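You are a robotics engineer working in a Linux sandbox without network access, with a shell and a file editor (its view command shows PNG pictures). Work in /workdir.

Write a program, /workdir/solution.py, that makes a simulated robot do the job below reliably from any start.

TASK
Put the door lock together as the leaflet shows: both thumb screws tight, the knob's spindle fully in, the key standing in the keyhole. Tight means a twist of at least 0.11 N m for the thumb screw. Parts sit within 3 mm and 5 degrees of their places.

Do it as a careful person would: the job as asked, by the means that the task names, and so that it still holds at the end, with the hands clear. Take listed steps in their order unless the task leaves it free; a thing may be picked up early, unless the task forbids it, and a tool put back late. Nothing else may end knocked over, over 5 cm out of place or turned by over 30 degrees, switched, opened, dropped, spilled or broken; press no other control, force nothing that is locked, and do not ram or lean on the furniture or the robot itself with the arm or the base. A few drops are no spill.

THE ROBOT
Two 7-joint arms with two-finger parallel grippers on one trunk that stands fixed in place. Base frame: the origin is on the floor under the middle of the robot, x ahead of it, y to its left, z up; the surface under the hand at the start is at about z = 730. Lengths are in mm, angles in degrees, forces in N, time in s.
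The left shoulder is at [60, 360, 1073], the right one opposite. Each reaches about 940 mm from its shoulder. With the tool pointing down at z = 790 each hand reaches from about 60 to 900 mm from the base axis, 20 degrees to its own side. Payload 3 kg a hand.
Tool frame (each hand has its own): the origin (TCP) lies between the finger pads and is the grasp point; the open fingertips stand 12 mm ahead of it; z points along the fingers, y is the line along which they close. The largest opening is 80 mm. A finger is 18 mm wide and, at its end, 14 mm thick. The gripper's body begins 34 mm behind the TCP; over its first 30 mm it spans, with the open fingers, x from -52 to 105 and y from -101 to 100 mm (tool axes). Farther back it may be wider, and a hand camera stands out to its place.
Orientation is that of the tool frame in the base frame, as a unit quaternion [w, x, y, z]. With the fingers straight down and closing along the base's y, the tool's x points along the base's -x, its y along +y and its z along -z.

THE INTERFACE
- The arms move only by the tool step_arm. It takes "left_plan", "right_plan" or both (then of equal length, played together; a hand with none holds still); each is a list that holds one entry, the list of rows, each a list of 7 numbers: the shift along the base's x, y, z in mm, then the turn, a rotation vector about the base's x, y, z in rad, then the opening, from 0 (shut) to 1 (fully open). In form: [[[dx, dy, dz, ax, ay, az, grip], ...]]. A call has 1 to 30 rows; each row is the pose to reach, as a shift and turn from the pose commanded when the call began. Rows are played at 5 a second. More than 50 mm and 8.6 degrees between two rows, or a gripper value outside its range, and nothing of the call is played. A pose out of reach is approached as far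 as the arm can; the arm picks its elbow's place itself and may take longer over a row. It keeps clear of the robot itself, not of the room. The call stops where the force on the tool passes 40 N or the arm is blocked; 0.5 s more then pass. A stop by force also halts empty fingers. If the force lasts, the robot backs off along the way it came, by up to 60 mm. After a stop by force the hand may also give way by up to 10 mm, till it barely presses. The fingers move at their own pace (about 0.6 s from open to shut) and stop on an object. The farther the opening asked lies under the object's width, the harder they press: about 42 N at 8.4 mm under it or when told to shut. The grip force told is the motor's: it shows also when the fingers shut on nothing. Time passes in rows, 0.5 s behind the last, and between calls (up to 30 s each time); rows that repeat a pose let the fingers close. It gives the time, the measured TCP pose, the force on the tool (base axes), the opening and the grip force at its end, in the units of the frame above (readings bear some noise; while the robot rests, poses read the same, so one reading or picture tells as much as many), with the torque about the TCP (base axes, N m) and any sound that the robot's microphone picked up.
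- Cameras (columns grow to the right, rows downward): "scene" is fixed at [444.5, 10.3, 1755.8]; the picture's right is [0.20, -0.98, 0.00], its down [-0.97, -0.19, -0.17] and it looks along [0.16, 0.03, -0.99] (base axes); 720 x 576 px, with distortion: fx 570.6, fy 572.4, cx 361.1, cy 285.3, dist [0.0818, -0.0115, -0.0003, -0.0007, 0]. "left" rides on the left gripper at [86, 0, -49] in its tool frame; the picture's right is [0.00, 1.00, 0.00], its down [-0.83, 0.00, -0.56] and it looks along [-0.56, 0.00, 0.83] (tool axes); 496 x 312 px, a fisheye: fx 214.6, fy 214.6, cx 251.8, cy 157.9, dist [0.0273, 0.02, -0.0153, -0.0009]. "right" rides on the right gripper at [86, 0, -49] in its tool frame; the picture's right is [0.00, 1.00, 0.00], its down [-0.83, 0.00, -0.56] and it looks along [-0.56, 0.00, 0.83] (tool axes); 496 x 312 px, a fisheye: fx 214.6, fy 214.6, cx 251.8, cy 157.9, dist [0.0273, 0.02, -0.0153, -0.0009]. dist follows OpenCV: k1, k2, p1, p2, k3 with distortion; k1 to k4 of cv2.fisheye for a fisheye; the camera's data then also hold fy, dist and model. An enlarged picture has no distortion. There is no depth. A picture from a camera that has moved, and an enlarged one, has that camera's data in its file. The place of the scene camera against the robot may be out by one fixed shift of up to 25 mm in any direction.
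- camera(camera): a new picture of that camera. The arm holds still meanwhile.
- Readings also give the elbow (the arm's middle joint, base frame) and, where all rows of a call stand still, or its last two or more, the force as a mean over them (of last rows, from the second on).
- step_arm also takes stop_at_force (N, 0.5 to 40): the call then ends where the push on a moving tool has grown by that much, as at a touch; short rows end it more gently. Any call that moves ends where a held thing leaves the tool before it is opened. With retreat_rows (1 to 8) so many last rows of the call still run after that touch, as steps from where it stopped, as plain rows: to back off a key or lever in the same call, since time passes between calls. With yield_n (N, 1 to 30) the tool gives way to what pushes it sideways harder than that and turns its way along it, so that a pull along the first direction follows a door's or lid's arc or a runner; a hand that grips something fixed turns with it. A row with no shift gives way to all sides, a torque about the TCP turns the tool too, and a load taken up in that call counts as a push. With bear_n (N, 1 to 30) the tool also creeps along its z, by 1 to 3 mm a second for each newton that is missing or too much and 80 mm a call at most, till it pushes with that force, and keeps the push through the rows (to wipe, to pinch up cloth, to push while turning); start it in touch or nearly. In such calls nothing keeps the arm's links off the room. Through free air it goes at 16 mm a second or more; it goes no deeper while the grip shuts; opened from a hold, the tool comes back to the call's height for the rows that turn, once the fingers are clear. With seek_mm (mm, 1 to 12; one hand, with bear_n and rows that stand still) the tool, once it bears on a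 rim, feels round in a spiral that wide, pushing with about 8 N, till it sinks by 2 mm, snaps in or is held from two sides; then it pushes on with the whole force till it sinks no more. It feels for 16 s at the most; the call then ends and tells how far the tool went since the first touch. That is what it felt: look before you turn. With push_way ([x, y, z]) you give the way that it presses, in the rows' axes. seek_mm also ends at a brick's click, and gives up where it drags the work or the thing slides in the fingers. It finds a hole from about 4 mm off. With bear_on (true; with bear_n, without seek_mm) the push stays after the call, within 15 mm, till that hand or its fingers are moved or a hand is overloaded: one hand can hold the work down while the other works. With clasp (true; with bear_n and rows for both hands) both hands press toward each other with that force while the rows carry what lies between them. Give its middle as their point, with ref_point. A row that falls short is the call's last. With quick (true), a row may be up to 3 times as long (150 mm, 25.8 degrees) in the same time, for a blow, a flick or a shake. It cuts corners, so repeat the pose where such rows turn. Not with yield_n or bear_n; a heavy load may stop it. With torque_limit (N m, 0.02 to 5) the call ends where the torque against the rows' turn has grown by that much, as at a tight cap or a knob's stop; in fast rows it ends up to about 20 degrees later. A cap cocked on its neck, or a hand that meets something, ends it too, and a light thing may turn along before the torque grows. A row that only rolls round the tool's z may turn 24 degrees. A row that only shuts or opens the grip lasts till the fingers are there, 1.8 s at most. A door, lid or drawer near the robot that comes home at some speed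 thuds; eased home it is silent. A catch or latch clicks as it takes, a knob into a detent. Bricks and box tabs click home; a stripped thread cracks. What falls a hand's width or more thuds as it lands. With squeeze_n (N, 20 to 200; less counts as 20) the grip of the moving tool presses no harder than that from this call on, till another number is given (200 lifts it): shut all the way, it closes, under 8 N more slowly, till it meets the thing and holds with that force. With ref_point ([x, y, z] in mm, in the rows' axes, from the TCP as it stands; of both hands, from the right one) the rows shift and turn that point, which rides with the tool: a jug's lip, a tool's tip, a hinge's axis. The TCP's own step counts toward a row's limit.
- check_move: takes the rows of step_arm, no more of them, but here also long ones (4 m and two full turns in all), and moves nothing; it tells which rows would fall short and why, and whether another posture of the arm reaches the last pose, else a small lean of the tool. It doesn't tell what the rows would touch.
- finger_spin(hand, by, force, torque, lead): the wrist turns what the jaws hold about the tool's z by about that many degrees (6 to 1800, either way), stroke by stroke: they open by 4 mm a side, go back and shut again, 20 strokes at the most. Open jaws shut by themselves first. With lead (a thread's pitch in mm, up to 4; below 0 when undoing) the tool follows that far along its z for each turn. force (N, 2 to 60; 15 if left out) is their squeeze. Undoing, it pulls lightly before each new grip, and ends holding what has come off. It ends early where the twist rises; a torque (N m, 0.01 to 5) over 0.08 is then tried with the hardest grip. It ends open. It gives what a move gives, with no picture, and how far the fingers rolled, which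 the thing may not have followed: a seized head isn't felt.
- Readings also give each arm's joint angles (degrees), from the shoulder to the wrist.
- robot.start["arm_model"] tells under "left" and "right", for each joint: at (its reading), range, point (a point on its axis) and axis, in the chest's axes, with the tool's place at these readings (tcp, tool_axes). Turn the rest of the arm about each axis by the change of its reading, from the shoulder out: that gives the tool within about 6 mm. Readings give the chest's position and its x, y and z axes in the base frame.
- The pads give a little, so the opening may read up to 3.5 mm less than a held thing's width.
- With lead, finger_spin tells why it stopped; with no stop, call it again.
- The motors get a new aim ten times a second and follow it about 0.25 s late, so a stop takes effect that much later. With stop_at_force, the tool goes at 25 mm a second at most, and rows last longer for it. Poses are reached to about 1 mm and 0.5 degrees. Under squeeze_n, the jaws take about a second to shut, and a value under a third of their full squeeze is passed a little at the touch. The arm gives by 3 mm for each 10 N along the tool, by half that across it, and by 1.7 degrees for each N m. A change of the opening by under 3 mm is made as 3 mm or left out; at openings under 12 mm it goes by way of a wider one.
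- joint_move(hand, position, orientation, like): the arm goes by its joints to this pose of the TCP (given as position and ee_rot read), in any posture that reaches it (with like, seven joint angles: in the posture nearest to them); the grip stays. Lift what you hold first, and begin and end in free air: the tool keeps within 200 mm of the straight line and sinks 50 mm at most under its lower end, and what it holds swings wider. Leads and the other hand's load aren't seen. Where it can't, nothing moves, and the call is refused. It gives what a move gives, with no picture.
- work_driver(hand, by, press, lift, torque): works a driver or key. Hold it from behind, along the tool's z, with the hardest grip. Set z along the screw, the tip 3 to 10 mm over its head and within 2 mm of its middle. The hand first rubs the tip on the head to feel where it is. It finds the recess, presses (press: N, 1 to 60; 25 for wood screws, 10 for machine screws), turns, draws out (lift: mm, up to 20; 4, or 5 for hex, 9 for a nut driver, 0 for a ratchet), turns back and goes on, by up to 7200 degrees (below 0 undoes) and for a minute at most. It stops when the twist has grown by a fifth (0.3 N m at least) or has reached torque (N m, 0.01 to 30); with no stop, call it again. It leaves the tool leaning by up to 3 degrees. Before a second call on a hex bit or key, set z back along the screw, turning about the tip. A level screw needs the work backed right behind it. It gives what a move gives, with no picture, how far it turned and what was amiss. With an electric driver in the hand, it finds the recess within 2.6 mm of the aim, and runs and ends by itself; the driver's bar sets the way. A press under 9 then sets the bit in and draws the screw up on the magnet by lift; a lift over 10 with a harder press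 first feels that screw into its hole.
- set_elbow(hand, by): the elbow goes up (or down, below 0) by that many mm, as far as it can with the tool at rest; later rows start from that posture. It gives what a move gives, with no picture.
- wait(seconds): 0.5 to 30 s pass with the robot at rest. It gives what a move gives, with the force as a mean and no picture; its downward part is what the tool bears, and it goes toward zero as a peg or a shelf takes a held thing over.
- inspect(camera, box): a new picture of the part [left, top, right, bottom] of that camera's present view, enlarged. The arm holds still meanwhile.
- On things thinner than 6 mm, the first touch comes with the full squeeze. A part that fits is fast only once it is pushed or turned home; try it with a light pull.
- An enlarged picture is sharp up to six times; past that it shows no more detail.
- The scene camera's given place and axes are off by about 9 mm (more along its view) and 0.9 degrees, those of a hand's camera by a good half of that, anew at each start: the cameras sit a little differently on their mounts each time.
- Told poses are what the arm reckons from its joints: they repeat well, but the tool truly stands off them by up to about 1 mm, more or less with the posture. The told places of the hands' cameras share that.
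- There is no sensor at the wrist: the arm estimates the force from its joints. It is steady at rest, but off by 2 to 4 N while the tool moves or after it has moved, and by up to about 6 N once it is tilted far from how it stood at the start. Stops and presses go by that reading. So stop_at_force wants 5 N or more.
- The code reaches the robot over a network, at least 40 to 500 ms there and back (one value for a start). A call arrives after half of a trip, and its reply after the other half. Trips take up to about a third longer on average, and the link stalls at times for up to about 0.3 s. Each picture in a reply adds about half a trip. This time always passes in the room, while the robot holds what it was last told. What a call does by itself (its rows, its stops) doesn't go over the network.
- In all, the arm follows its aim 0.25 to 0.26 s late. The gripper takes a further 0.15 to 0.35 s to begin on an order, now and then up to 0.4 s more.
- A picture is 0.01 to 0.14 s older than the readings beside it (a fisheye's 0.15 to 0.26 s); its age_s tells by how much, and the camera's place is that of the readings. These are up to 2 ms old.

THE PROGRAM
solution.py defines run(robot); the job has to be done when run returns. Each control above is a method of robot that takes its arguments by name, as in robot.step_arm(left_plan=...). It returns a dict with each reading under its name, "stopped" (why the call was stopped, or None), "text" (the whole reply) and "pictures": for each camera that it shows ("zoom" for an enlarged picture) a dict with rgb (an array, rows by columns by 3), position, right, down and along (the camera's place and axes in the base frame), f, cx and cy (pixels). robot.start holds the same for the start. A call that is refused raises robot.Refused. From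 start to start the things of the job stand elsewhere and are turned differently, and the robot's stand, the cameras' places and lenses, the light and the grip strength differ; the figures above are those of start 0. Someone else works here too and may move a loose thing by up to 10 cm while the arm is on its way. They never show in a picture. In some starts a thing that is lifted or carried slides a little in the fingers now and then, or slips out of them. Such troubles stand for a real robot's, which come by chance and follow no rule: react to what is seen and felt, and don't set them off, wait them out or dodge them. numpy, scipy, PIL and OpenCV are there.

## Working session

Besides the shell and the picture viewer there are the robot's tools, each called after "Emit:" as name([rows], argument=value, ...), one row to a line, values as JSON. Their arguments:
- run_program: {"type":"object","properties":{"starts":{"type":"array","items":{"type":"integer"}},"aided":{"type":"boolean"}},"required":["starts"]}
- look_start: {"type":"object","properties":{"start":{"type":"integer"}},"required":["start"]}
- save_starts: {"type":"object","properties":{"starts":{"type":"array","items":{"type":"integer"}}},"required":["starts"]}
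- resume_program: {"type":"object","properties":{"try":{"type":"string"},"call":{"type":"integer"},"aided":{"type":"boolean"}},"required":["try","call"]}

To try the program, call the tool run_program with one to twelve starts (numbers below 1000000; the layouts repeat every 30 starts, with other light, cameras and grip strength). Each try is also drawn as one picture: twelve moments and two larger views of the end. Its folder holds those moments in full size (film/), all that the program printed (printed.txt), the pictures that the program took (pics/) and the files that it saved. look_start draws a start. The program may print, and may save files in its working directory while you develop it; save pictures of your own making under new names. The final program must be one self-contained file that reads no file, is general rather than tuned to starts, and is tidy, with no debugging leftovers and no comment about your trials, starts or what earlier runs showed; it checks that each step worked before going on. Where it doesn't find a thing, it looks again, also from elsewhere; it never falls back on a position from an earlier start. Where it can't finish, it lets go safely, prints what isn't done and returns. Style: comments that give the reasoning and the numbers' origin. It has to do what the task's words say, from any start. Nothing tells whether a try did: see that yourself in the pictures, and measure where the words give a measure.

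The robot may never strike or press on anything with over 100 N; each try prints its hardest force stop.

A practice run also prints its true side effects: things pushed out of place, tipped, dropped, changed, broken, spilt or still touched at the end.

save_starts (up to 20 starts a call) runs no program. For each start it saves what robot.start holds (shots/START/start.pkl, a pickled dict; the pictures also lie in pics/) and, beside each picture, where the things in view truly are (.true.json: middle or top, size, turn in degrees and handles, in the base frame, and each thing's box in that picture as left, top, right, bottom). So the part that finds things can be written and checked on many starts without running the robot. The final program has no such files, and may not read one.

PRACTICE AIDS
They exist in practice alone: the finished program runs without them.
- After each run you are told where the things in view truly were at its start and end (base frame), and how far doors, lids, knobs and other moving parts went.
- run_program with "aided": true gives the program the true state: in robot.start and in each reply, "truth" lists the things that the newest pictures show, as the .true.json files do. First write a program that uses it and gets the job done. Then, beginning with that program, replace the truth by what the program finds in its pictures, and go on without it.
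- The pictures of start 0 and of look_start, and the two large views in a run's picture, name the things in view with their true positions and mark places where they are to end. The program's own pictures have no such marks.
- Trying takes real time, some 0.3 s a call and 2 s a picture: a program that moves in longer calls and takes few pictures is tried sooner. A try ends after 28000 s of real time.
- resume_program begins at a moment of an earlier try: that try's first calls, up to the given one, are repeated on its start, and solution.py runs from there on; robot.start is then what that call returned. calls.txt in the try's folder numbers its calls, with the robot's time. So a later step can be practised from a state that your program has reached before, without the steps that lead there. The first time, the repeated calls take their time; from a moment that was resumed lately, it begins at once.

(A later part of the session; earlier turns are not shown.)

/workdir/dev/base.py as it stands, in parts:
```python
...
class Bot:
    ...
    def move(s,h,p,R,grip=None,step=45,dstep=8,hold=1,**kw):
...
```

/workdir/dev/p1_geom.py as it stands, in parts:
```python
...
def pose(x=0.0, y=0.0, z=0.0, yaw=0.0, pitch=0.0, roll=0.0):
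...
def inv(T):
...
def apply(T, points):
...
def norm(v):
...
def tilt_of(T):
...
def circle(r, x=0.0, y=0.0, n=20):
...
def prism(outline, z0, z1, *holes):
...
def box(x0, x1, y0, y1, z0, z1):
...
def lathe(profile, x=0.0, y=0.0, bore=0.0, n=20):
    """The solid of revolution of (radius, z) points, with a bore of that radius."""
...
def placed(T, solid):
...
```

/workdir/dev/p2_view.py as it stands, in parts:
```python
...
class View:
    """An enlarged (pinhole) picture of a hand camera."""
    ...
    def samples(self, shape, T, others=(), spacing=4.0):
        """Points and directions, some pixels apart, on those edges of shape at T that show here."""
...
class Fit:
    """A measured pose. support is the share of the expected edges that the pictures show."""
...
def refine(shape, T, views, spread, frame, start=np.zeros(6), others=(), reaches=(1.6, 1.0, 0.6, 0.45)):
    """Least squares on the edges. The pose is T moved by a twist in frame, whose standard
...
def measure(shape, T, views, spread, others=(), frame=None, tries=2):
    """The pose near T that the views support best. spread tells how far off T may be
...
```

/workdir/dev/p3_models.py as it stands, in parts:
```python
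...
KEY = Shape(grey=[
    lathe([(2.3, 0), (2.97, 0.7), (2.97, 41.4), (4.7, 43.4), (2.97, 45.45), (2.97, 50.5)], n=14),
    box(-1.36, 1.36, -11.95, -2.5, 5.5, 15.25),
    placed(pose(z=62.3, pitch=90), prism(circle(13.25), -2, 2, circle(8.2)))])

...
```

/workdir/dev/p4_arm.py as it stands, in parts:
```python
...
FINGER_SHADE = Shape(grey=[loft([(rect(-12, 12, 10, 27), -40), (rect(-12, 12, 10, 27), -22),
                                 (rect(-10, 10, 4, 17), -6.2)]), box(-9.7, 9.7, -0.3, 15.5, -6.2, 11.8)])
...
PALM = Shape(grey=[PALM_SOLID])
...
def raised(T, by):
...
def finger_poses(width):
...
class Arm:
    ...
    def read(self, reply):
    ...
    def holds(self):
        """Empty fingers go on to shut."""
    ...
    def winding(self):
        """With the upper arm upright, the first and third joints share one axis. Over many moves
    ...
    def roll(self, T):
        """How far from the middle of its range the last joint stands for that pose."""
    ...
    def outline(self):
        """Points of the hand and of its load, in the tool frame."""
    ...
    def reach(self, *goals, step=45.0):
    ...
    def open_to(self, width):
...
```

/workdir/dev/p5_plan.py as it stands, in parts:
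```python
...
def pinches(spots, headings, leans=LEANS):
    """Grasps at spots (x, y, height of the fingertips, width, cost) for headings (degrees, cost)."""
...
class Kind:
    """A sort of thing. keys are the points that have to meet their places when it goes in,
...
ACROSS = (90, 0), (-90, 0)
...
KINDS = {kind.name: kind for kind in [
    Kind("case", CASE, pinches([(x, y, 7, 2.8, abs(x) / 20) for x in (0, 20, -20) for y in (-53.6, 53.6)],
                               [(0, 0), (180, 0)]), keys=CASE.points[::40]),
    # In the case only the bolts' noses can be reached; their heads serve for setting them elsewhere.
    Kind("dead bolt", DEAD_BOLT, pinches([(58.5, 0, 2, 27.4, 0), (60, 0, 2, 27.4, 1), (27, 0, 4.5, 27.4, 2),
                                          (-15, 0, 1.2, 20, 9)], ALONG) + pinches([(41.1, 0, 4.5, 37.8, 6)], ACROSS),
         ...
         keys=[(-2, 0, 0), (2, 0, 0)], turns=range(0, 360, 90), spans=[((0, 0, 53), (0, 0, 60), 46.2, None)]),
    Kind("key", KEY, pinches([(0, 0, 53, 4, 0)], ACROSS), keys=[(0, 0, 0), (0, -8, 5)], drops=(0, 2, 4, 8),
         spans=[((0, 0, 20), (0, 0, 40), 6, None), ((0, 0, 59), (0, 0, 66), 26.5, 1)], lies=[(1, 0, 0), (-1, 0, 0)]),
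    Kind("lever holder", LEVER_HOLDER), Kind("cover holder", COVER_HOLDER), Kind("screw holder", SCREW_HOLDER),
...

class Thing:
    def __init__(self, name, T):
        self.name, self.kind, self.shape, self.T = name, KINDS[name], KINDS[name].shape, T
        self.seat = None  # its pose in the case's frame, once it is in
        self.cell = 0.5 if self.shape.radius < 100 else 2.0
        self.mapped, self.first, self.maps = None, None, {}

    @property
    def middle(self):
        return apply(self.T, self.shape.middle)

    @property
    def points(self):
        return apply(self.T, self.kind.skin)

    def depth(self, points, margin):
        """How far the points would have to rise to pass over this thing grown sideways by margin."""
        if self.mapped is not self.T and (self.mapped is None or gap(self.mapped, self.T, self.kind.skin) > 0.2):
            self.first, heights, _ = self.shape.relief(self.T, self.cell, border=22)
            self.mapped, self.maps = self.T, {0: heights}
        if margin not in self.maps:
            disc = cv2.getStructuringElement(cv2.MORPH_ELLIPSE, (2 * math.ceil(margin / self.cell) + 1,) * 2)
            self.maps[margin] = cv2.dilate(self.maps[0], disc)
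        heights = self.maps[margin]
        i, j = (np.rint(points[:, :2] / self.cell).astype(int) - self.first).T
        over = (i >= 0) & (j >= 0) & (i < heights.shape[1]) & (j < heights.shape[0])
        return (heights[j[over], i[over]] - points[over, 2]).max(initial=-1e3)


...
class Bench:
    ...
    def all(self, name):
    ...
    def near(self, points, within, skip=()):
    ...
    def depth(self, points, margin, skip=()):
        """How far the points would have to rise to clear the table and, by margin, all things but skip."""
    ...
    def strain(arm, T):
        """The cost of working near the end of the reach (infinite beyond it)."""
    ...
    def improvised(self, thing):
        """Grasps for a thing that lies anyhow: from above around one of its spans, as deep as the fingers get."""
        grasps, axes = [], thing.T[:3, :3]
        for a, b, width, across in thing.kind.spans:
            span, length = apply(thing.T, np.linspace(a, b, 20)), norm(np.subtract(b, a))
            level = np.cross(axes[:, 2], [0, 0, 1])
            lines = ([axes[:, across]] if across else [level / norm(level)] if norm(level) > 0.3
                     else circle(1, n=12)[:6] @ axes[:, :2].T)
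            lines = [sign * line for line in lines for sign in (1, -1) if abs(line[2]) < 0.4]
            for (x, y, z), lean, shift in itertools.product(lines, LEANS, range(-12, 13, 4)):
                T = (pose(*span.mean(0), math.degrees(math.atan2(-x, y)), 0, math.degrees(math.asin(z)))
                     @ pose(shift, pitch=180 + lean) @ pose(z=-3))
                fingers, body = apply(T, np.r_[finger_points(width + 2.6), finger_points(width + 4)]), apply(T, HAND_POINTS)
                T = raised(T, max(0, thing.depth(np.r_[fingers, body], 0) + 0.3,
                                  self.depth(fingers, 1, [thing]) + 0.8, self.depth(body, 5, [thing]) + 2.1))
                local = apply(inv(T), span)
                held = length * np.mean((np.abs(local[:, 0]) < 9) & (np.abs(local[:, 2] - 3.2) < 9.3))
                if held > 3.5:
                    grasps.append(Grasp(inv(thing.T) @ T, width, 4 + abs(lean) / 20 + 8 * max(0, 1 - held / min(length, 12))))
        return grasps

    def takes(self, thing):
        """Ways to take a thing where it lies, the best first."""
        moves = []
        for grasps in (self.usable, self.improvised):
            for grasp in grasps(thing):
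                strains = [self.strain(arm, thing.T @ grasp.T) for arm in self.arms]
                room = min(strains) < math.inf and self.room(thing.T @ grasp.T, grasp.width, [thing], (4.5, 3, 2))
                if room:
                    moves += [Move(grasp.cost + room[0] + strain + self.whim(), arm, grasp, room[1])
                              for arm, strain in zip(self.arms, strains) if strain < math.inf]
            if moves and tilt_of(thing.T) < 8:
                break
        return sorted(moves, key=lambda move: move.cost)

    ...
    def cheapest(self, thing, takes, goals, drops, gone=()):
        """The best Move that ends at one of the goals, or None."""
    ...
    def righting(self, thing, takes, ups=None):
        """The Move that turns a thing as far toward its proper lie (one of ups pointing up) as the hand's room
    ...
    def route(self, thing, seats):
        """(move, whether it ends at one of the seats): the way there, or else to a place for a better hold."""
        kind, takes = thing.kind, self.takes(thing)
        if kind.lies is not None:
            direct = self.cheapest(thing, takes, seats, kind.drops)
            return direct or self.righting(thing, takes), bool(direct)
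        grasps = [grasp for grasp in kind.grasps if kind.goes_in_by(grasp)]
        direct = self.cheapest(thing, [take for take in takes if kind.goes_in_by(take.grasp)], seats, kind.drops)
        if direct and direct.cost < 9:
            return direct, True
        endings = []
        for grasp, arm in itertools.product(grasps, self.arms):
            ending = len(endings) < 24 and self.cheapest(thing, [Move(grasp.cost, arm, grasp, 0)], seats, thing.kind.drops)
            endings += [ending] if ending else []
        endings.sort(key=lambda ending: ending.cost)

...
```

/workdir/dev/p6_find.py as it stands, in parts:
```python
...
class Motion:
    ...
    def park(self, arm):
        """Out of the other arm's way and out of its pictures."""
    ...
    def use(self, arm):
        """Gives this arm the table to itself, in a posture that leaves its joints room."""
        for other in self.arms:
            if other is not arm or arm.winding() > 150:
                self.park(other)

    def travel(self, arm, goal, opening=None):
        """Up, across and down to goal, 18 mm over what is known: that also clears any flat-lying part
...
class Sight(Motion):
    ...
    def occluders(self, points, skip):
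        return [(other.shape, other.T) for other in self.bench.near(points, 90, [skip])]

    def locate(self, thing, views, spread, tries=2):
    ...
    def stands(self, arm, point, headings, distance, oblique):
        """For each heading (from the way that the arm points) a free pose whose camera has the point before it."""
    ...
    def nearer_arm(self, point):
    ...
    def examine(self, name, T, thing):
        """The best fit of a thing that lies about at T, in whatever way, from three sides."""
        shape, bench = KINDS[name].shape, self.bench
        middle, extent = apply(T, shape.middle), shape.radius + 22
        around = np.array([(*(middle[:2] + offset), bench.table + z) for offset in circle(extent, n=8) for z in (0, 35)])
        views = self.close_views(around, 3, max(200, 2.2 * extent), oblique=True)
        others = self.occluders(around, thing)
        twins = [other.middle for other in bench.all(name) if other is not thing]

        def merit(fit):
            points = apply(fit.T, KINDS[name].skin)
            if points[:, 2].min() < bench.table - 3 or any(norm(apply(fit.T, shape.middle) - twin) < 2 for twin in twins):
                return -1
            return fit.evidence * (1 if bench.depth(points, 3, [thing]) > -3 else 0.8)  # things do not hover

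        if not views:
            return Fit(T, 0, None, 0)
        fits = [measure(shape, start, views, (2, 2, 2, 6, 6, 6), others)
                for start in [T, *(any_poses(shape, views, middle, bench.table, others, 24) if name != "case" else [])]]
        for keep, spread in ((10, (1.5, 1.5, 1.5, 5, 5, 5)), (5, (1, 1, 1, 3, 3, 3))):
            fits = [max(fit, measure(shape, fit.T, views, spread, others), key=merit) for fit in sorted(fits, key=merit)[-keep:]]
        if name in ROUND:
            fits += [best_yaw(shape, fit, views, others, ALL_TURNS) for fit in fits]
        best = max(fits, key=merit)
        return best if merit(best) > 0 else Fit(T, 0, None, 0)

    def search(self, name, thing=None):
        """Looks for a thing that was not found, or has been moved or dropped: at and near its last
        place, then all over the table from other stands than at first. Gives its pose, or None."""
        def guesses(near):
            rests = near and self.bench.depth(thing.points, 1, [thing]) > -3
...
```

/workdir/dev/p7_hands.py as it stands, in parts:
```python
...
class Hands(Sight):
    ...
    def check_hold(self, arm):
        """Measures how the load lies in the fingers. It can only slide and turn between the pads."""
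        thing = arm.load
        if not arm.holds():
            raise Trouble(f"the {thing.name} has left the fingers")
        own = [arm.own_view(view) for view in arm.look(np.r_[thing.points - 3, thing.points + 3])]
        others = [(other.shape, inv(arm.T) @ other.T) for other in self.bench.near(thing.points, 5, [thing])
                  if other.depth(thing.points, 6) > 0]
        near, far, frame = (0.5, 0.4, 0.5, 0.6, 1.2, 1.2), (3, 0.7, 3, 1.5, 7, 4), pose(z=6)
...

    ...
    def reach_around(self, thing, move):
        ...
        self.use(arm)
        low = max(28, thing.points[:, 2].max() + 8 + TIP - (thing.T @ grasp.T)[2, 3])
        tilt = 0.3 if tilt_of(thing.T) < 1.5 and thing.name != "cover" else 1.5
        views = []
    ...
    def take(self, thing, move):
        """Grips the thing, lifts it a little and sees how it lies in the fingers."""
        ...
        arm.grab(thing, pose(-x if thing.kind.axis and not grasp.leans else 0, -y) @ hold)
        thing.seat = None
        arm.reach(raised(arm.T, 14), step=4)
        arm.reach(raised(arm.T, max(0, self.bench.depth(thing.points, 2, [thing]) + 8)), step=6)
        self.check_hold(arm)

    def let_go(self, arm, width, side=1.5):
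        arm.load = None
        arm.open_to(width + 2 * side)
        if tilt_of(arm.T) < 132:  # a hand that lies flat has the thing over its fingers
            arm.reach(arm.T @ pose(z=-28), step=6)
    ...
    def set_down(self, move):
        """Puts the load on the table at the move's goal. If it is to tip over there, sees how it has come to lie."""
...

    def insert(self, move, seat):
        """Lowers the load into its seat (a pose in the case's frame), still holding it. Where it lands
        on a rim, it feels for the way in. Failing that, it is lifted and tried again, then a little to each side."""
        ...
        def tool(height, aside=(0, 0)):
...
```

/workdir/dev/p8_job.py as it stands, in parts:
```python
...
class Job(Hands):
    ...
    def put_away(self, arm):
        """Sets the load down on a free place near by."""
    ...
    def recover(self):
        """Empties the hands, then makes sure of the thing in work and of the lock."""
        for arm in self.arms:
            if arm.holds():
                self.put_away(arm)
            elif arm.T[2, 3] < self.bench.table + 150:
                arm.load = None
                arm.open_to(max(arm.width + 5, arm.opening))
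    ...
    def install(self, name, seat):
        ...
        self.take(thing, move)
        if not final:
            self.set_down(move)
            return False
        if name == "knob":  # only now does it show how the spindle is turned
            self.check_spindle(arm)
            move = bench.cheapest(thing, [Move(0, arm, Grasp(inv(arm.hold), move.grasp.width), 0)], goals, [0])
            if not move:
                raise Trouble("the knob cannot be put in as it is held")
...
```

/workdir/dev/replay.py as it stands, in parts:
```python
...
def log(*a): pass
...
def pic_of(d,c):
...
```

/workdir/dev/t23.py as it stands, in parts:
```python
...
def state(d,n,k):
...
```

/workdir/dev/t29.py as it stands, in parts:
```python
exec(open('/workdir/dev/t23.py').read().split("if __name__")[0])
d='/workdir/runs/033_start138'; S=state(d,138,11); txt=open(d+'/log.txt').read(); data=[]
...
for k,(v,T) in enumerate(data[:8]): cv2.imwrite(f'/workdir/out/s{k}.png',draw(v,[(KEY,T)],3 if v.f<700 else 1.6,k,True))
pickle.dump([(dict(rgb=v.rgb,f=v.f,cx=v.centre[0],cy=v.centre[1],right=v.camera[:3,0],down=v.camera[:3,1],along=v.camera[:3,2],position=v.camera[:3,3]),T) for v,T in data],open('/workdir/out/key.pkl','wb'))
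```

```bash
cd /workdir
cat dev/t23.py; cat dev/replay.py; grep -v '  fit' runs/033_start138/log.txt | sed -n '/checkpoint 11/,$p' | cut -c1-190 | head -90; cat dev/drops.py; ls runs | tr '\n' ' '
```

```text
exec(open('/workdir/dev/replay.py').read())
def state(d,n,k):
    S=Job(FakeRobot(n%30)); st=pickle.load(open(f'{d}/state_{k}.pkl','rb'))
    S.bench.table,S.bench.outline=st['table'],st['outline']
    for nm,T,seat in st['things']: S.add(nm,T).seat=seat
    S.case=S.bench.all('case')[0]
    for a,(m,w,b,o) in zip(S.arms,st['arms']): a.mounting,a.wood=m,w
    return S
if __name__=='__main__':
  ims=[]
  for n in map(int,sys.argv[1:]):
    d=f'/workdir/runs/033_start{n}'; S=state(d,n,7); txt=open(d+'/log.txt').read()
    c=int(re.search(r'c(\d+)\] seated spring',txt).group(1)); side=re.findall(r'== spring (\w+)',txt)[-1]
    arm=S.arms[side=='right']; sp=S.bench.all('spring')[0]
    v=View(pic_of(d,c)[0],arm); vs=[View(p,arm) for k in range(c-6,c) for p in pic_of(d,k)]; vs=[w for w in vs if norm(w.told[:3,3]-v.told[:3,3])<0.5]
    S.locate(S.case,vs,LEVEL); seat=S.case.T@STEPS[6][1]; oth=S.occluders(sp.points,sp)
    print(n,'views',len(vs))
    for yaw in range(-4,7):
        f=refine(SPRING,seat@pose(yaw=yaw),[v],np.array([1,1,0.7,0.3,0.3,0.05]),seat,others=oth)
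        print('  ',yaw,round(f.support,3),twist(inv(seat)@f.T))
        if yaw in (1,4): ims.append(draw(v,[(SPRING,f.T)],3,f'{n} {yaw}',True))
  for k,im in enumerate(ims): cv2.imwrite(f'/workdir/out/s{k}.png',im)
import re
exec(open('/workdir/dev/lib.py').read())
def log(*a): pass
def save_state(*a): pass
def replay(d,n):
    """Job with the run's mountings, and the first survey's views"""
    S=Job(FakeRobot(n%30)); txt=open(d+'/log.txt').read()
    for a in S.arms:
        a.mounting=nudge([float(x) for x in re.search(rf'calibrated {a.name} \[([^\]]*)\]',txt).group(1).split()])
    P=pics(d,"0[0-4]?_zoom.json"); V=[View(p,S.arms[i//11]) for i,p in enumerate(P[:22]) if i%11>=3]
    for a in S.arms: a.wood=np.median(np.vstack([colour(v.tone[::8,::8]).reshape(-1,3) for v in V if v.arm is a]),0)
    return S,V,P
def mosaic(S,V,h=4,area=(480,1000,-680,680)):
    ch=Chart(V,S.bench.table,area); W,H=ch.size*2; tot=np.zeros((H,W,3),np.float32); cnt=np.zeros((H,W),np.float32)
    for v in V:
        r=ch.rectified(v,h)
        if r:
            (i,j),tone,mask=r; tot[2*j:2*j+mask.shape[0],2*i:2*i+mask.shape[1]]+=(np.exp(tone)-25)*mask[...,None]; cnt[2*j:2*j+mask.shape[0],2*i:2*i+mask.shape[1]]+=mask
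    return np.uint8(np.clip(tot/np.maximum(cnt,0.5)[...,None],0,255))[:,:,::-1].copy(),ch
def pic_of(d,c):
    ins=[int(l.split()[0]) for l in open(d+'/calls.txt') if l.rstrip().endswith('inspect')]
    F=sorted(glob.glob(d+'/pics/*_zoom.json'),key=lambda f:int(os.path.basename(f).split('_')[0]))
    return pics(d,os.path.basename(F[ins.index(c)-len(ins)])) if c in ins else []
[1658s c751] ## checkpoint 11 call 751
[1658s c751] == key right cost 0.0 at [ 653. -245.  773.] tilt 0 grasp [-0.  0. 65.] [ -0.  -0.  -0. -90.] 13.0 0 wind 29
[1665s c752] unwind left 94
[1668s c753] unwound 6
[1687s c763] insert key
[1694s c765]   held [  7.52 -32.8   43.55  -0.24  -0.24  -0.1 ] None
[1698s c769]   held [  8.37 -32.7   27.73   0.05   0.1   -0.08] None
[1705s c774]   held [  7.98 -33.62   2.54  -0.07   0.18  -0.61] None
[1712s c781] seated key [-0.12 -1.17  1.11  0.24  0.12 -0.98]
[1712s c781] review range(10, 12)
[1732s c787] find again key [626.16  62.13 770.  ]
[1753s c795] examined key [626.16  62.13 770.  ] -> [626.53  63.31 770.85] tilt 4 s 0.57
[1804s c814] examined key [610.16  80.13 760.78] -> [626.75  64.04 770.83] tilt 2 s 0.63
[1804s c814] found again key [626.75  64.04 770.83] tilt 2
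[1804s c814] ## checkpoint 11 call 814
[1804s c814] seated key [ -0.7   -1.62   0.86  -0.02  -3.46 179.14]
[1804s c814] == key right cost 0.4 at [627.  64. 771.] tilt 2 grasp [-0. -0. 65.] [ 0. -0.  0. 90.] 13.0 0.5 wind 25
[1838s c825]   held [  6.86 -34.86  31.53  -0.29  -4.26 178.91] None
[1838s c825] set_down key [630. 220. 731.] tilt 40
[1852s c831] find again key [606.44 219.88 760.13]
[1857s c832] unwind right 79
[1859s c833] unwound 6
[1875s c840] examined key [606.44 219.88 760.13] -> [609.44 245.33 735.22] tilt 90 s 0.53
[1925s c859] examined key [608.44 245.88 734.25] -> [609.75 245.63 735.36] tilt 90 s 0.55
[1949s c866] examined key [638.44 117.88 803.53] -> [654.27  84.14 759.52] tilt 59 s 0.32
[1976s c873] examined key [668.44 117.88 803.53] -> [645.59  84.63 749.22] tilt 92 s 0.32
[1976s c873] found again key [609.75 245.63 735.36] tilt 90
[1976s c873] == key left cost 6.3 at [610. 246. 735.] tilt 90 grasp [-11.4    4.13  22.03] [-31. -84.  -0. 160.] 15.0 2.5 wind 27
[2000s c880] TROUBLE the fingers closed to 0.0 mm, not on the key
[2005s c882] find again cover [634.21  28.46 756.96]
[2017s c887] found again cover [634.74  28.67 757.09] tilt 0
[2017s c887] find again key [609.51 245.88 735.04]
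[2038s c895] examined key [609.51 245.88 735.04] -> [610.01 245.92 735.07] tilt 90 s 0.52
[2087s c914] examined key [609.51 245.88 734.25] -> [610.07 245.85 735.66] tilt 89 s 0.52
[2112s c921] examined key [639.51 117.88 789.53] -> [664.16  82.73 754.63] tilt 115 s 0.36
[2138s c928] examined key [609.51 105.88 767.53] -> [607.91  80.7  736.71] tilt 81 s 0.38
[2138s c928] found again key [610.07 245.85 735.66] tilt 89
[2138s c928] == key left cost 7.8 at [610. 246. 736.] tilt 89 grasp [-10.51   1.18  33.35] [ -12. -104.   -0.   -6.] 15.0 2.5 wind 34
[2165s c937] set_down key [578. 224. 734.] tilt 89
[2188s c944] find again key [605.62 249.61 734.45]
[2203s c951] examined key [605.62 249.61 734.45] -> [607.14 247.64 734.56] tilt 89 s 0.46
[2252s c970] examined key [605.62 247.61 734.25] -> [607.01 247.72 735.03] tilt 89 s 0.5
[2277s c977] examined key [641.62 125.61 803.53] -> [634.12  97.74 768.94] tilt 42 s 0.27
[2304s c984] examined key [605.62 125.61 803.53] -> [621.4   96.7  761.94] tilt 94 s 0.28
[2375s c1013] examined key [606.   246.   734.25] -> [607.15 247.89 735.32] tilt 89 s 0.5
[2399s c1020] examined key [618.   214.   789.53] -> [609.74 244.91 733.27] tilt 85 s 0.38
[2424s c1027] examined key [706.    78.   803.53] -> [675.42  78.44 743.1 ] tilt 89 s 0.6
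[2424s c1027] found again key [607.15 247.89 735.32] tilt 89
[2424s c1027] == key left cost 7.0 at [607. 248. 735.] tilt 89 grasp [-12.15   2.87  22.24] [-20. -87.  -0. 167.] 15.0 0.5 wind 39
[2447s c1034] TROUBLE the fingers closed to 0.0 mm, not on the key
[2451s c1036] find again cover [634.74  28.67 757.09]
[2465s c1041] found again cover [634.45  28.68 757.1 ] tilt 0
[2465s c1041] find again key [606.88 247.78 733.85]
[2487s c1049] examined key [606.88 247.78 733.85] -> [613.33 243.09 735.17] tilt 89 s 0.5
[2536s c1068] examined key [612.88 241.78 734.25] -> [613.37 243.14 735.01] tilt 89 s 0.54
[2561s c1075] examined key [674.88 109.78 776.53] -> [660.4   81.42 739.28] tilt 84 s 0.37
[2588s c1082] examined key [582.88 117.78 789.53] -> [605.73  90.61 741.86] tilt 87 s 0.33
[2588s c1082] found again key [613.37 243.14 735.01] tilt 89
[2588s c1082] == key left cost 8.5 at [613. 243. 735.] tilt 89 grasp [-10.31   2.18  21.37] [ -22. -102.   -0.  -12.] 15.0 2.5 wind 57
[2618s c1092] set_down key [578. 225. 736.] tilt 92
[2630s c1098] find again key [606.11 250.07 734.63]
[2646s c1105] examined key [606.11 250.07 734.63] -> [606.48 247.89 734.91] tilt 88 s 0.49
[2696s c1124] examined key [608.11 248.07 734.25] -> [606.87 247.61 735.28] tilt 89 s 0.49
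[2720s c1131] examined key [674.11 110.07 776.53] -> [657.11  81.4  739.96] tilt 88 s 0.49
[2748s c1138] examined key [584.11 126.07 803.53] -> [606.43  97.94 767.  ] tilt 38 s 0.25
[2777s c1149] unwind left 264
[2782s c1150] unwound 10
[2809s c1161] unwind right 63
[2811s c1162] unwound 7
[2826s c1169] examined key [608.   246.   734.25] -> [606.7  247.44 735.39] tilt 89 s 0.5
[2851s c1176] examined key [620.   210.   803.53] -> [625.16 238.66 733.03] tilt 85 s 0.26
[2876s c1183] examined key [704.    78.   803.53] -> [674.46  78.95 738.88] tilt 80 s 0.62
[2876s c1183] found again key [674.46  78.95 738.88] tilt 80
[2876s c1183] seated key [-11.19 -17.2   -0.08 -54.49 -66.19  65.34]
[2876s c1183] STUCK no hand can bring the key to its place
exec(open('/workdir/dev/lib.py').read())
import glob
class A: pass
def load_drop(f):
    d=pickle.load(open(f,'rb')); arms={}
    for n,(m,w) in zip(('left','right'),d['arms']):
        a=A(); a.mounting,a.wood,a.name=m,w,n; arms[n]=a
    def views(L):
        out=[]
        for p in L:
            v=View(p,arms[p['arm']]); v.blockers=[(PALM,v.tool),*((FINGER_SHADE,v.tool@T) for T in finger_poses(80))]; out.append(v)
        return out
    d['over'],d['close']=views(d['over']),views(d['close']); d['file']=f
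    return d
FILES=sorted(glob.glob('/workdir/runs/025_*/drop_*.pkl'),key=lambda f:(f.split('/')[-2],int(f.split('_')[-1][:-4])))
def sight_for(d):
    S=Sight.__new__(Sight); S.arms=[]; S.bench=Bench([],d['table']); S.bench.outline=d['outline']
    for n,T in d['things']:
        if n!='something': S.add(n,T)
    S.case=S.bench.all('case')[0]; S.ghosts=[apply(T,SOMETHING.middle) for n,T in d['things'] if n=='something']
    return S
002_start1 004_start17 005_start0 006_start0 007_start0 008_start0 009_start0 010_start0 011_start1 011_start10 011_start11 011_start12 011_start2 011_start3 011_start4 011_start5 011_start6 011_start7 011_start8 011_start9 012_start13 012_start14 012_start15 012_start16 012_start17 012_start18 012_start19 012_start20 012_start21 013_start22 013_start23 013_start24 013_start25 013_start26 013_start27 013_start28 013_start29 014_start0 014_start13 014_start3 014_start8 015_start0 016_start0 017_start0 018_start0 019_start0 020_start0 021_start0 022_start0 023_start31 023_start32 023_start33 023_start38 024_start31 024_start32 024_start34 024_start35 024_start36 024_start37 024_start39 024_start40 024_start41 024_start45 024_start46 024_start49 025_start61 025_start63 025_start67 025_start69 025_start70 025_start72 025_start74 025_start77 026_start62 026_start65 026_start68 027_start100 027_start101 027_start105 027_start106 027_start109 027_start114 027_start117 027_start99 028_start105 029_start0 029_start14 029_start2 029_start22 030_start121 030_start123 030_start127 030_start129 030_start135 030_start144 030_start145 030_start147 031_start127 032_start127 033_start131 033_start132 033_start133 033_start134 033_start137 033_start138 033_start140 033_start141 034_start140 035_start120 035_start142 035_start143 035_start146 035_start148 035_start149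 035_start160 035_start168 
```

```bash
cd /workdir && cp -r dev dev_bak9 2>/dev/null; cat dev/t9.py | head -60; cat > dev/t30.py <<'E'
# replays examine() calls of a run; prints joint and per-view support
exec(open('/workdir/dev/t23.py').read().split("if __name__")[0])
def examines(d):
    lines=[l for l in open(d+'/log.txt') if '  fit' not in l]; calls=[l.split() for l in open(d+'/calls.txt')]; k=None; prev=0
    for l in lines:
        m=re.match(r'\[\d+s c(\d+)\] (.*)',l)
        if not m: continue
        c=int(m.group(1))
        if '## checkpoint' in l: k=int(l.split()[4])
        e=re.match(r'examined ([a-z ]+) \[([^\]]*)\] -> \[([^\]]*)\] tilt (\d+) s ([\d.]+)',m.group(2))
        if e: yield k,prev,c,e.group(1),np.float64(e.group(2).split()),np.float64(e.group(3).split()),int(e.group(4)),float(e.group(5))
        prev=c
def last_stands(d,S,c0,c1,count=3):
    P=[p for c in range(max(c0+1,c1-16),c1+1) for p in pic_of(d,c)]; out=[]; stands=[]
    for p in P[::-1]:
        if not stands or norm(np.subtract(p['position'],stands[-1]))>1: stands.append(p['position'])
        if len(stands)>count: break
        out.append(p)
    return out[::-1]
def per_view(shape,fit,views,others):
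    frame=pose(*apply(fit.T,shape.middle))
    fits=[refine(shape,fit.T,[v],np.array([0.5,0.5,0.5,0.3,0.3,0.3]),frame,others=others) for v in views]
    n=sum(f.count for f in fits); return sum(f.support*f.count for f in fits)/max(n,1)
if __name__=='__main__':
  d='/workdir/runs/'+sys.argv[1]; n=int(d.split('start')[1])
  for k,c0,c1,name,a,b,tilt,s in examines(d):
    S=state(d,n,k or 0); thing=min(S.bench.all(name),key=lambda t:norm(t.middle-a)+1000*(t.seat is not None)); arm=S.nearer_arm(a)
    V=[View(p,arm) for p in last_stands(d,S,c0,c1)]
    for v in V: v.blockers=[(PALM,v.tool),*((FINGER_SHADE,v.tool@T) for T in finger_poses(80))]
    S.close_views=lambda *x,**kw: V; sh=thing.shape; t0=time.time()
    f=S.examine(name,pose(*a)@pose(*-sh.middle),thing); oth=S.occluders(apply(f.T,sh.points),thing)
    free=sum(len(v.samples(sh,f.T)[0]) for v in V)
    print(c1,name,b,s,'now',apply(f.T,sh.middle),round(tilt_of(f.T)),f's {f.support:.2f} n {f.count} free {free} ev {f.evidence:.1f} per view {per_view(sh,f,V,oth):.2f} depth {S.bench.depth(apply(f.T,thing.kind.skin),0,[thing]):.1f} {time.time()-t0:.0f}s',flush=True)
E
export OMP_NUM_THREADS=1; timeout 570 python dev/t30.py 033_start138
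```

```text
exec(open('/workdir/dev/drops.py').read())
par=int(sys.argv[1]); BASE=int(os.environ.get('BASE',20)); POWER=float(os.environ.get('POWER',0.5)); sel=[int(a) for a in sys.argv[2:]]
for k,f in [(k,f) for k,f in enumerate(FILES) if k in sel or not sel][par::2]:
    d=load_drop(f); t=d['truth']; S=sight_for(d); t0=time.time(); name=d['name']; shape=KINDS[name].shape
    if not sel and t['tilt']<3 and name not in('follower','spring') and k%3: continue
    c0=np.array(t['centre']); c=c0+np.random.default_rng(k).uniform(-6,6,3); cell=max(1.2,shape.radius/20)
    places=np.mgrid[-15:15:cell,-15:15:cell,1:50:1.3*cell].reshape(3,-1).T+[*c[:2],d['table']]
    others=S.occluders(places,None); V=d['close']
    P=any_poses(shape,V,places,others,30); t1=time.time()
    first=[i for i,T in enumerate(P) if norm(apply(T,shape.middle)-c0)<6 and abs(tilt_of(T)-t['tilt'])<15][:1]
    W=lambda x:(x.support-0.25)*x.count**0.5
    fits=[measure(shape,T,V,(2,2,2,6,6,6),others,tries=2) for T in P]
    for keep,spread in ((12,(1.5,1.5,1.5,5,5,5)),(8,(1,1,1,3,3,3))):
        fits=[max(x,measure(shape,x.T,V,spread,others,tries=2),key=W) for x in sorted(fits,key=W)[-keep:]]
    if name in('follower','spring'): fits=[max(x,best_yaw(shape,x.T,V,others),key=W) for x in fits]
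    good=[norm(apply(x.T,shape.middle)-c0)<4 and abs(tilt_of(x.T)-t['tilt'])<10 for x in fits]
    b=max(range(len(fits)),key=lambda i:W(fits[i]))
    wrong=max([x for x,g in zip(fits,good) if not g],key=W,default=None); right=max([x for x,g in zip(fits,good) if g],key=W,default=None)
    ds=lambda x:'none' if x is None else f's{x.support:.2f} n{x.count} t{tilt_of(x.T):.0f} d{norm(apply(x.T,shape.middle)-c0):.0f}'
    print(k,name,t['tilt'],'OK' if good[b] else 'BAD',first,'|',ds(right),'| wrong',ds(wrong),f'{t1-t0:.0f}+{time.time()-t1:.0f}s',flush=True)
    cv2.imwrite(f'/tmp/any_{k}.png',np.hstack([cv2.resize(draw(v,[(shape,fits[b].T)],2,k),(400,400),interpolation=cv2.INTER_AREA) for v in V[:3]]))
220 lever [635.53 399.84 732.62] 0.56 now [635.53 399.84 732.62] 1 s 0.56 n 823 free 808 ev 8.8 per view 0.62 depth -1.0 10s
239 lever [635.31 399.33 731.46] 0.56 now [635.31 399.33 731.46] 0 s 0.56 n 808 free 803 ev 8.9 per view 0.77 depth -0.2 10s
246 lever [643.4  240.87 756.26] 0.48 now [643.4  240.87 756.26] 71 s 0.48 n 633 free 554 ev 5.7 per view 0.39 depth 10.4 10s
259 lever [635.29 400.03 732.91] 0.57 now [635.61 400.   732.88] 1 s 0.57 n 840 free 814 ev 9.3 per view 0.61 depth -1.5 10s
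278 lever [635.86 399.96 732.25] 0.59 now [635.61 399.99 732.36] 1 s 0.59 n 830 free 809 ev 9.7 per view 0.62 depth -0.8 11s
285 lever [642.37 239.15 751.81] 0.48 now [644.58 237.81 755.96] 108 s 0.47 n 628 free 675 ev 5.5 per view 0.48 depth 10.9 11s
385 lever [635.44 399.97 732.5 ] 0.56 now [635.57 399.98 732.49] 1 s 0.57 n 840 free 827 ev 9.2 per view 0.63 depth -1.1 9s
404 lever [635.55 400.14 732.85] 0.58 now [635.37 400.12 732.77] 1 s 0.57 n 839 free 833 ev 9.2 per view 0.63 depth -1.0 10s
411 lever [642.4  242.8  757.45] 0.45 now [642.46 242.48 757.13] 71 s 0.45 n 621 free 552 ev 5.0 per view 0.37 depth 9.6 11s
795 key [626.53  63.31 770.85] 0.57 now [626.4   63.49 770.85] 3 s 0.57 n 521 free 680 ev 7.4 per view 0.65 depth 19.9 12s
814 key [626.75  64.04 770.83] 0.63 now [626.76  63.15 770.91] 5 s 0.63 n 500 free 665 ev 8.4 per view 0.66 depth 19.9 12s
840 key [609.44 245.33 735.22] 0.53 now [609.58 245.28 735.49] 90 s 0.53 n 908 free 915 ev 8.4 per view 0.57 depth 0.4 9s
859 key [609.75 245.63 735.36] 0.55 now [609.79 245.75 735.75] 90 s 0.55 n 873 free 876 ev 8.8 per view 0.57 depth 0.8 10s
866 key [654.27  84.14 759.52] 0.32 now [654.68  82.92 757.83] 63 s 0.35 n 569 free 747 ev 2.3 per view 0.36 depth 15.0 11s
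873 key [645.59  84.63 749.22] 0.32 now [653.86  87.37 759.46] 57 s 0.31 n 540 free 632 ev 1.4 per view 0.31 depth 20.5 11s
895 key [610.01 245.92 735.07] 0.52 now [609.94 245.9  735.51] 90 s 0.52 n 867 free 874 ev 7.9 per view 0.55 depth 1.5 10s
914 key [610.07 245.85 735.66] 0.52 now [609.75 245.4  734.25] 88 s 0.52 n 913 free 908 ev 8.1 per view 0.60 depth -0.0 9s
921 key [664.16  82.73 754.63] 0.36 now [646.49  83.79 758.33] 67 s 0.34 n 626 free 761 ev 2.3 per view 0.34 depth 11.6 10s
928 key [607.91  80.7  736.71] 0.38 now [615.04  80.79 736.85] 83 s 0.34 n 297 free 688 ev 1.5 per view 0.29 depth 26.2 10s
951 key [607.14 247.64 734.56] 0.46 now [607.37 247.75 734.7 ] 89 s 0.48 n 896 free 906 ev 6.8 per view 0.50 depth -0.4 8s
970 key [607.01 247.72 735.03] 0.5 now [606.88 247.74 734.81] 89 s 0.49 n 884 free 879 ev 7.0 per view 0.57 depth -0.1 8s
977 key [634.12  97.74 768.94] 0.27 now [641.87  98.06 768.46] 59 s 0.26 n 757 free 756 ev 0.4 per view 0.27 depth -17.3 10s
984 key [621.4   96.7  761.94] 0.28 now [628.14  95.69 761.32] 118 s 0.27 n 700 free 710 ev 0.4 per view 0.27 depth 14.1 10s
1013 key [607.15 247.89 735.32] 0.5 now [607.06 247.99 735.24] 89 s 0.48 n 895 free 902 ev 6.9 per view 0.59 depth -1.0 8s
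1020 key [609.74 244.91 733.27] 0.38 now [609.74 244.91 733.27] 85 s 0.38 n 938 free 936 ev 4.0 per view 0.40 depth 2.0 10s
1027 key [675.42  78.44 743.1 ] 0.6 now [708.79  45.78 740.99] 85 s 0.40 n 318 free 733 ev 2.6 per view 0.42 depth 23.2 10s
1049 key [613.33 243.09 735.17] 0.5 now [613.16 243.06 734.6 ] 89 s 0.48 n 897 free 879 ev 6.9 per view 0.61 depth -0.1 8s
1068 key [613.37 243.14 735.01] 0.54 now [613.35 243.14 734.98] 88 s 0.53 n 901 free 904 ev 8.4 per view 0.60 depth -0.8 8s
1075 key [660.4   81.42 739.28] 0.37 now [660.1   80.46 745.43] 97 s 0.44 n 156 free 752 ev 2.3 per view 0.35 depth 23.7 9s
1082 key [605.73  90.61 741.86] 0.33 now [605.57  90.83 742.42] 87 s 0.33 n 690 free 691 ev 2.1 per view 0.34 depth 22.0 11s
1105 key [606.48 247.89 734.91] 0.49 now [606.42 247.88 734.83] 88 s 0.49 n 891 free 888 ev 7.1 per view 0.54 depth -0.6 7s
1124 key [606.87 247.61 735.28] 0.49 now [606.75 247.48 735.06] 89 s 0.49 n 890 free 896 ev 7.2 per view 0.58 depth -0.8 8s
1131 key [657.11  81.4  739.96] 0.49 now [674.13  80.02 746.23] 99 s 0.44 n 136 free 677 ev 2.3 per view 0.49 depth 23.9 10s
1138 key [606.43  97.94 767.  ] 0.25 now [591.2   98.19 767.14] 34 s 0.27 n 607 free 608 ev 0.5 per view 0.28 depth -4.7 10s
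1169 key [606.7  247.44 735.39] 0.5 now [606.72 247.31 735.3 ] 89 s 0.48 n 901 free 888 ev 7.0 per view 0.53 depth -1.0 9s
1176 key [625.16 238.66 733.03] 0.26 now [625.16 238.66 733.03] 85 s 0.26 n 901 free 898 ev 0.3 per view 0.27 depth 2.8 9s
1183 key [674.46  78.95 738.88] 0.62 now [677.31  80.79 738.42] 84 s 0.44 n 213 free 723 ev 2.8 per view 0.43 depth 25.1 10s
```

```bash
cd /workdir && python - <<'E'
import re
def sub(f,a,b):
    s=open(f).read(); assert s.count(a)==1,(f,a,s.count(a)); open(f,'w').write(s.replace(a,b))
sub('dev/p3_models.py','''    lathe([(2.3, 0), (2.97, 0.7), (2.97, 41.4), (4.7, 43.4), (2.97, 45.45), (2.97, 50.5)], n=14),
    box(-1.36, 1.36, -11.95, -2.5, 5.5, 15.25),
    placed(pose(z=62.3, pitch=90), prism(circle(13.25), -2, 2, circle(8.2)))])''','''    lathe([(2.3, 0), (2.97, 0.7), (2.97, 40.9), (4.7, 42.9), (2.97, 44.95), (2.97, 50)], n=14),
    box(-1.36, 1.36, -11.95, -2.5, 5, 14.75),
    placed(pose(z=61.8, pitch=90), prism(circle(13.25), -2, 2, circle(8.2)))])''')
sub('dev/p5_plan.py','''    Kind("key", KEY, pinches([(0, 0, 53, 4, 0)], ACROSS), keys=[(0, 0, 0), (0, -8, 5)], drops=(0, 2, 4, 8),
         spans=[((0, 0, 20), (0, 0, 40), 6, None), ((0, 0, 59), (0, 0, 66), 26.5, 1)], lies=[(1, 0, 0), (-1, 0, 0)]),''','''    Kind("key", KEY, pinches([(0, 0, 52.5, 4, 0)], ACROSS), keys=[(0, 0, 0), (0, -8, 5)], drops=(0, 2, 4, 8),
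         spans=[((0, 0, 22), (0, 0, 34), 6, None)], lies=[(1, 0, 0), (-1, 0, 0)]),''')
sub('dev/p5_plan.py','''                local = apply(inv(T), span)
                held = length * np.mean((np.abs(local[:, 0]) < 9) & (np.abs(local[:, 2] - 3.2) < 9.3))
''','''                # The pads reach from -6 to 12 mm, and have to pass a round thing's axis by 2 mm.
                aside, _, ahead = apply(inv(T), span).T
                held = length * np.mean((np.abs(aside) < 9) & (ahead > -6) & (ahead < (12.5 if across else 10)))
''')
sub('dev/p5_plan.py','''                strains = [self.strain(arm, thing.T @ grasp.T) for arm in self.arms]
''','''                strains = [math.inf if arm.load else self.strain(arm, thing.T @ grasp.T) for arm in self.arms]
''')
sub('dev/p5_plan.py','''            direct = self.cheapest(thing, takes, seats, kind.drops)
            return direct or self.righting(thing, takes), bool(direct)
''','''            direct = self.cheapest(thing, takes, seats, kind.drops)
            offer = next((take for take in takes if thing.name == "key" and offers_bow(take.grasp)), None)
            return direct or offer or self.righting(thing, takes), bool(direct)
''')
sub('dev/p5_plan.py','''class Thing:
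''','''def offers_bow(grasp):
    """Whether a hand that has the key by its shank leaves room for the other at the bow:
    it has to come from a flat side, and not from above, with its camera toward the tip."""
    return grasp.T[2, 0] < -0.8 and grasp.T[2, 2] > -0.15 and abs(grasp.T[0, 2]) > 0.8


class Thing:
''')
sub('dev/p6_find.py','''        for other in self.arms:
            if other is not arm or arm.winding() > 150:
                self.park(other)
''','''        for other in self.arms:
            if not other.load and (other is not arm or arm.winding() > 150):
                self.park(other)
''')
sub('dev/p6_find.py','''        return [(other.shape, other.T) for other in self.bench.near(points, 90, [skip])]
''','''        """What may hide these points of skip: the things about them, and fingers that hold it."""
        return ([(other.shape, other.T) for other in self.bench.near(points, 90, [skip])] +
                [(FINGER_SHADE, arm.T @ T) for arm in self.arms if skip and arm.load is skip for T in finger_poses(arm.width)])
''')
sub('dev/p6_find.py','''        def merit(fit):
            points = apply(fit.T, KINDS[name].skin)
            if points[:, 2].min() < bench.table - 3 or any(norm(apply(fit.T, shape.middle) - twin) < 2 for twin in twins):
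                return -1
''','''        def merit(fit):
            points = apply(fit.T, KINDS[name].skin)
            if points[:, 2].min() < bench.table - 3 or any(norm(apply(fit.T, shape.middle) - twin) < 2 for twin in twins):
                return -1
            # A pose that is mostly hidden has so few edges left that they may fit by chance.
            if fit.count < 0.35 * sum(len(view.samples(shape, fit.T)[0]) for view in views):
                return -1
''')
sub('dev/p6_find.py','''        best = max(fits, key=merit)
        return best if merit(best) > 0 else Fit(T, 0, None, 0)
''','''        best = max(fits, key=merit)
        if merit(best) <= 0:
            return Fit(T, 0, None, 0)
        # Views from far-apart postures disagree by up to a millimetre, so each is judged after a small shift of its own.
        alone = [measure(shape, best.T, [view], (0.4, 0.4, 0.4, 0.2, 0.2, 0.2), others) for view in views]
        return Fit(best.T, sum(fit.support * fit.count for fit in alone) / (sum(fit.count for fit in alone) + 1), None, best.count)
''')
sub('dev/p7_hands.py','''thing.name != "cover" else 1.5''','''thing.name not in ("cover", "key") else 1.5''')
sub('dev/p7_hands.py','''        thing.seat = None
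        arm.reach(raised(arm.T, 14), step=4)
''','''        thing.seat = None
        for giver in self.arms:
            if giver is not arm and giver.load is thing:
                giver.load = None
                giver.open_to(40)
                giver.reach(giver.T @ pose(z=-110), step=15)
                self.park(giver)
        arm.reach(raised(arm.T, 14), step=4)
''')
sub('dev/p7_hands.py','''    def insert(self, move, seat):
''','''    def offer(self, arm):
        """The key cannot be stood on the table. So the hand that has picked it up holds it upright for the other,
        pointing away from its own shoulder and a little into the other's half."""
        T, (x, y, _) = pose(640, -60 * arm.side, self.bench.table), inv(arm.hold)[:3, 2]
        T = T @ pose(yaw=arm.roll(T)[1] - math.degrees(math.atan2(y, x))) @ inv(arm.hold)
        self.travel(arm, raised(T, self.bench.depth(apply(T, arm.outline()), 20, [arm.load]) + 20))
        self.check_hold(arm)

    def insert(self, move, seat):
''')
sub('dev/p8_job.py','''        if not final:
            self.set_down(move)
            return False
''','''        if not final:
            if move.goal is None:
                self.offer(arm)
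            else:
                self.set_down(move)
            return False
''')
sub('dev/p8_job.py','''        thing = arm.load
        arm.reach(raised(arm.T, max(0, self.bench.depth(thing.points, 2, [thing]) + 8)), step=5)
''','''        thing = arm.load
        self.use(arm)
        arm.reach(raised(arm.T, max(0, self.bench.depth(thing.points, 2, [thing]) + 8)), step=5)
''')
sub('dev/p8_job.py','''        for arm in self.arms:
            if arm.holds():
                self.put_away(arm)
            elif arm.T[2, 3] < self.bench.table + 150:
''','''        for arm in sorted(self.arms, key=Arm.holds):
            if arm.holds():
                self.put_away(arm)
            elif arm.T[2, 3] < self.bench.table + 260:  # low enough to have its fingers around something
''')
E
sed -i 's/ev {f.evidence:.1f} per view {per_view(sh,f,V,oth):.2f}/ev {f.evidence:.1f}/' dev/t30.py
export OMP_NUM_THREADS=1; timeout 570 python dev/t30.py 033_start138 | cut -c1-150
```

```text
220 lever [635.53 399.84 732.62] 0.56 now [635.53 399.84 732.62] 1 s 0.73 n 823 free 808 ev 13.8 depth -1.0 10s
239 lever [635.31 399.33 731.46] 0.56 now [635.31 399.33 731.46] 0 s 0.77 n 808 free 803 ev 14.8 depth -0.2 10s
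246 lever [643.4  240.87 756.26] 0.48 now [643.4  240.87 756.26] 71 s 0.39 n 633 free 554 ev 3.6 depth 10.4 10s
259 lever [635.29 400.03 732.91] 0.57 now [635.61 400.   732.88] 1 s 0.69 n 840 free 814 ev 12.8 depth -1.5 9s
278 lever [635.86 399.96 732.25] 0.59 now [635.61 399.99 732.36] 1 s 0.72 n 830 free 809 ev 13.4 depth -0.8 10s
285 lever [642.37 239.15 751.81] 0.48 now [644.58 237.81 755.96] 108 s 0.47 n 628 free 675 ev 5.6 depth 10.9 10s
385 lever [635.44 399.97 732.5 ] 0.56 now [635.57 399.98 732.49] 1 s 0.72 n 840 free 827 ev 13.5 depth -1.1 11s
404 lever [635.55 400.14 732.85] 0.58 now [635.37 400.12 732.77] 1 s 0.72 n 839 free 833 ev 13.6 depth -1.0 10s
411 lever [642.4  242.8  757.45] 0.45 now [642.46 242.48 757.13] 71 s 0.36 n 621 free 552 ev 2.7 depth 9.6 10s
795 key [626.53  63.31 770.85] 0.57 now [626.46  63.52 771.04] 3 s 0.69 n 514 free 664 ev 10.0 depth 19.5 13s
814 key [626.75  64.04 770.83] 0.63 now [626.8   63.68 771.21] 3 s 0.68 n 505 free 671 ev 9.7 depth 19.2 12s
840 key [609.44 245.33 735.22] 0.53 now [609.28 245.35 735.84] 91 s 0.57 n 897 free 899 ev 9.6 depth -0.1 11s
859 key [609.75 245.63 735.36] 0.55 now [609.48 245.77 735.6 ] 90 s 0.57 n 876 free 890 ev 9.4 depth 0.2 10s
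866 key [654.27  84.14 759.52] 0.32 now [651.08  83.05 757.19] 59 s 0.33 n 533 free 726 ev 1.8 depth 17.3 12s
873 key [645.59  84.63 749.22] 0.32 now [660.96  84.9  749.47] 76 s 0.32 n 566 free 739 ev 1.6 depth 15.5 12s
895 key [610.01 245.92 735.07] 0.52 now [609.78 245.85 735.15] 90 s 0.56 n 872 free 869 ev 9.3 depth 1.5 10s
914 key [610.07 245.85 735.66] 0.52 now [609.6  245.89 735.61] 90 s 0.59 n 876 free 866 ev 10.0 depth 0.9 10s
921 key [664.16  82.73 754.63] 0.36 now [649.8   85.27 752.18] 83 s 0.28 n 700 free 776 ev 0.8 depth 10.8 13s
928 key [607.91  80.7  736.71] 0.38 now [622.37  81.25 737.72] 84 s 0.31 n 329 free 739 ev 1.2 depth 25.9 12s
951 key [607.14 247.64 734.56] 0.46 now [607.31 247.85 734.74] 89 s 0.58 n 885 free 883 ev 9.8 depth -0.4 10s
970 key [607.01 247.72 735.03] 0.5 now [607.26 247.87 734.85] 89 s 0.58 n 880 free 895 ev 9.9 depth -0.6 10s
977 key [634.12  97.74 768.94] 0.27 now [620.13  98.91 772.65] 138 s 0.26 n 663 free 666 ev 0.3 depth -11.8 12s
984 key [621.4   96.7  761.94] 0.28 now [618.15  97.12 762.94] 96 s 0.26 n 744 free 746 ev 0.3 depth -18.0 13s
1013 key [607.15 247.89 735.32] 0.5 now [607.32 248.02 735.18] 89 s 0.67 n 899 free 898 ev 12.5 depth -0.9 11s
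1020 key [609.74 244.91 733.27] 0.38 now [628.58 240.66 739.08] 96 s 0.27 n 939 free 938 ev 0.6 depth -2.3 10s
1027 key [675.42  78.44 743.1 ] 0.6 now [708.71  46.36 742.56] 87 s 0.40 n 391 free 733 ev 3.0 depth 22.7 13s
1049 key [613.33 243.09 735.17] 0.5 now [613.15 243.32 734.45] 88 s 0.63 n 880 free 881 ev 11.3 depth -0.2 10s
1068 key [613.37 243.14 735.01] 0.54 now [613.38 243.27 734.77] 88 s 0.64 n 898 free 905 ev 11.8 depth -0.5 9s
1075 key [660.4   81.42 739.28] 0.37 now [670.02  80.26 750.33] 112 s 0.28 n 256 free 695 ev 0.5 depth 25.1 12s
1082 key [605.73  90.61 741.86] 0.33 now [607.5   85.91 750.99] 92 s 0.29 n 654 free 686 ev 1.1 depth 15.9 12s
1105 key [606.48 247.89 734.91] 0.49 now [606.96 247.89 735.95] 89 s 0.63 n 889 free 885 ev 11.4 depth -1.0 11s
1124 key [606.87 247.61 735.28] 0.49 now [607.   247.7  735.08] 89 s 0.60 n 894 free 892 ev 10.3 depth -0.8 10s
1131 key [657.11  81.4  739.96] 0.49 now [671.05  81.07 748.99] 108 s 0.36 n 397 free 752 ev 2.1 depth 24.7 12s
1138 key [606.43  97.94 767.  ] 0.25 now [604.45  98.16 764.24] 95 s 0.29 n 748 free 745 ev 1.0 depth -19.5 13s
1169 key [606.7  247.44 735.39] 0.5 now [606.89 247.6  735.32] 89 s 0.59 n 897 free 900 ev 10.2 depth -1.0 10s
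1176 key [625.16 238.66 733.03] 0.26 now [625.44 238.98 733.52] 86 s 0.29 n 899 free 897 ev 1.1 depth 1.9 10s
1183 key [674.46  78.95 738.88] 0.62 now [708.96  47.91 742.47] 90 s 0.42 n 418 free 743 ev 3.4 depth 23.8 13s
```

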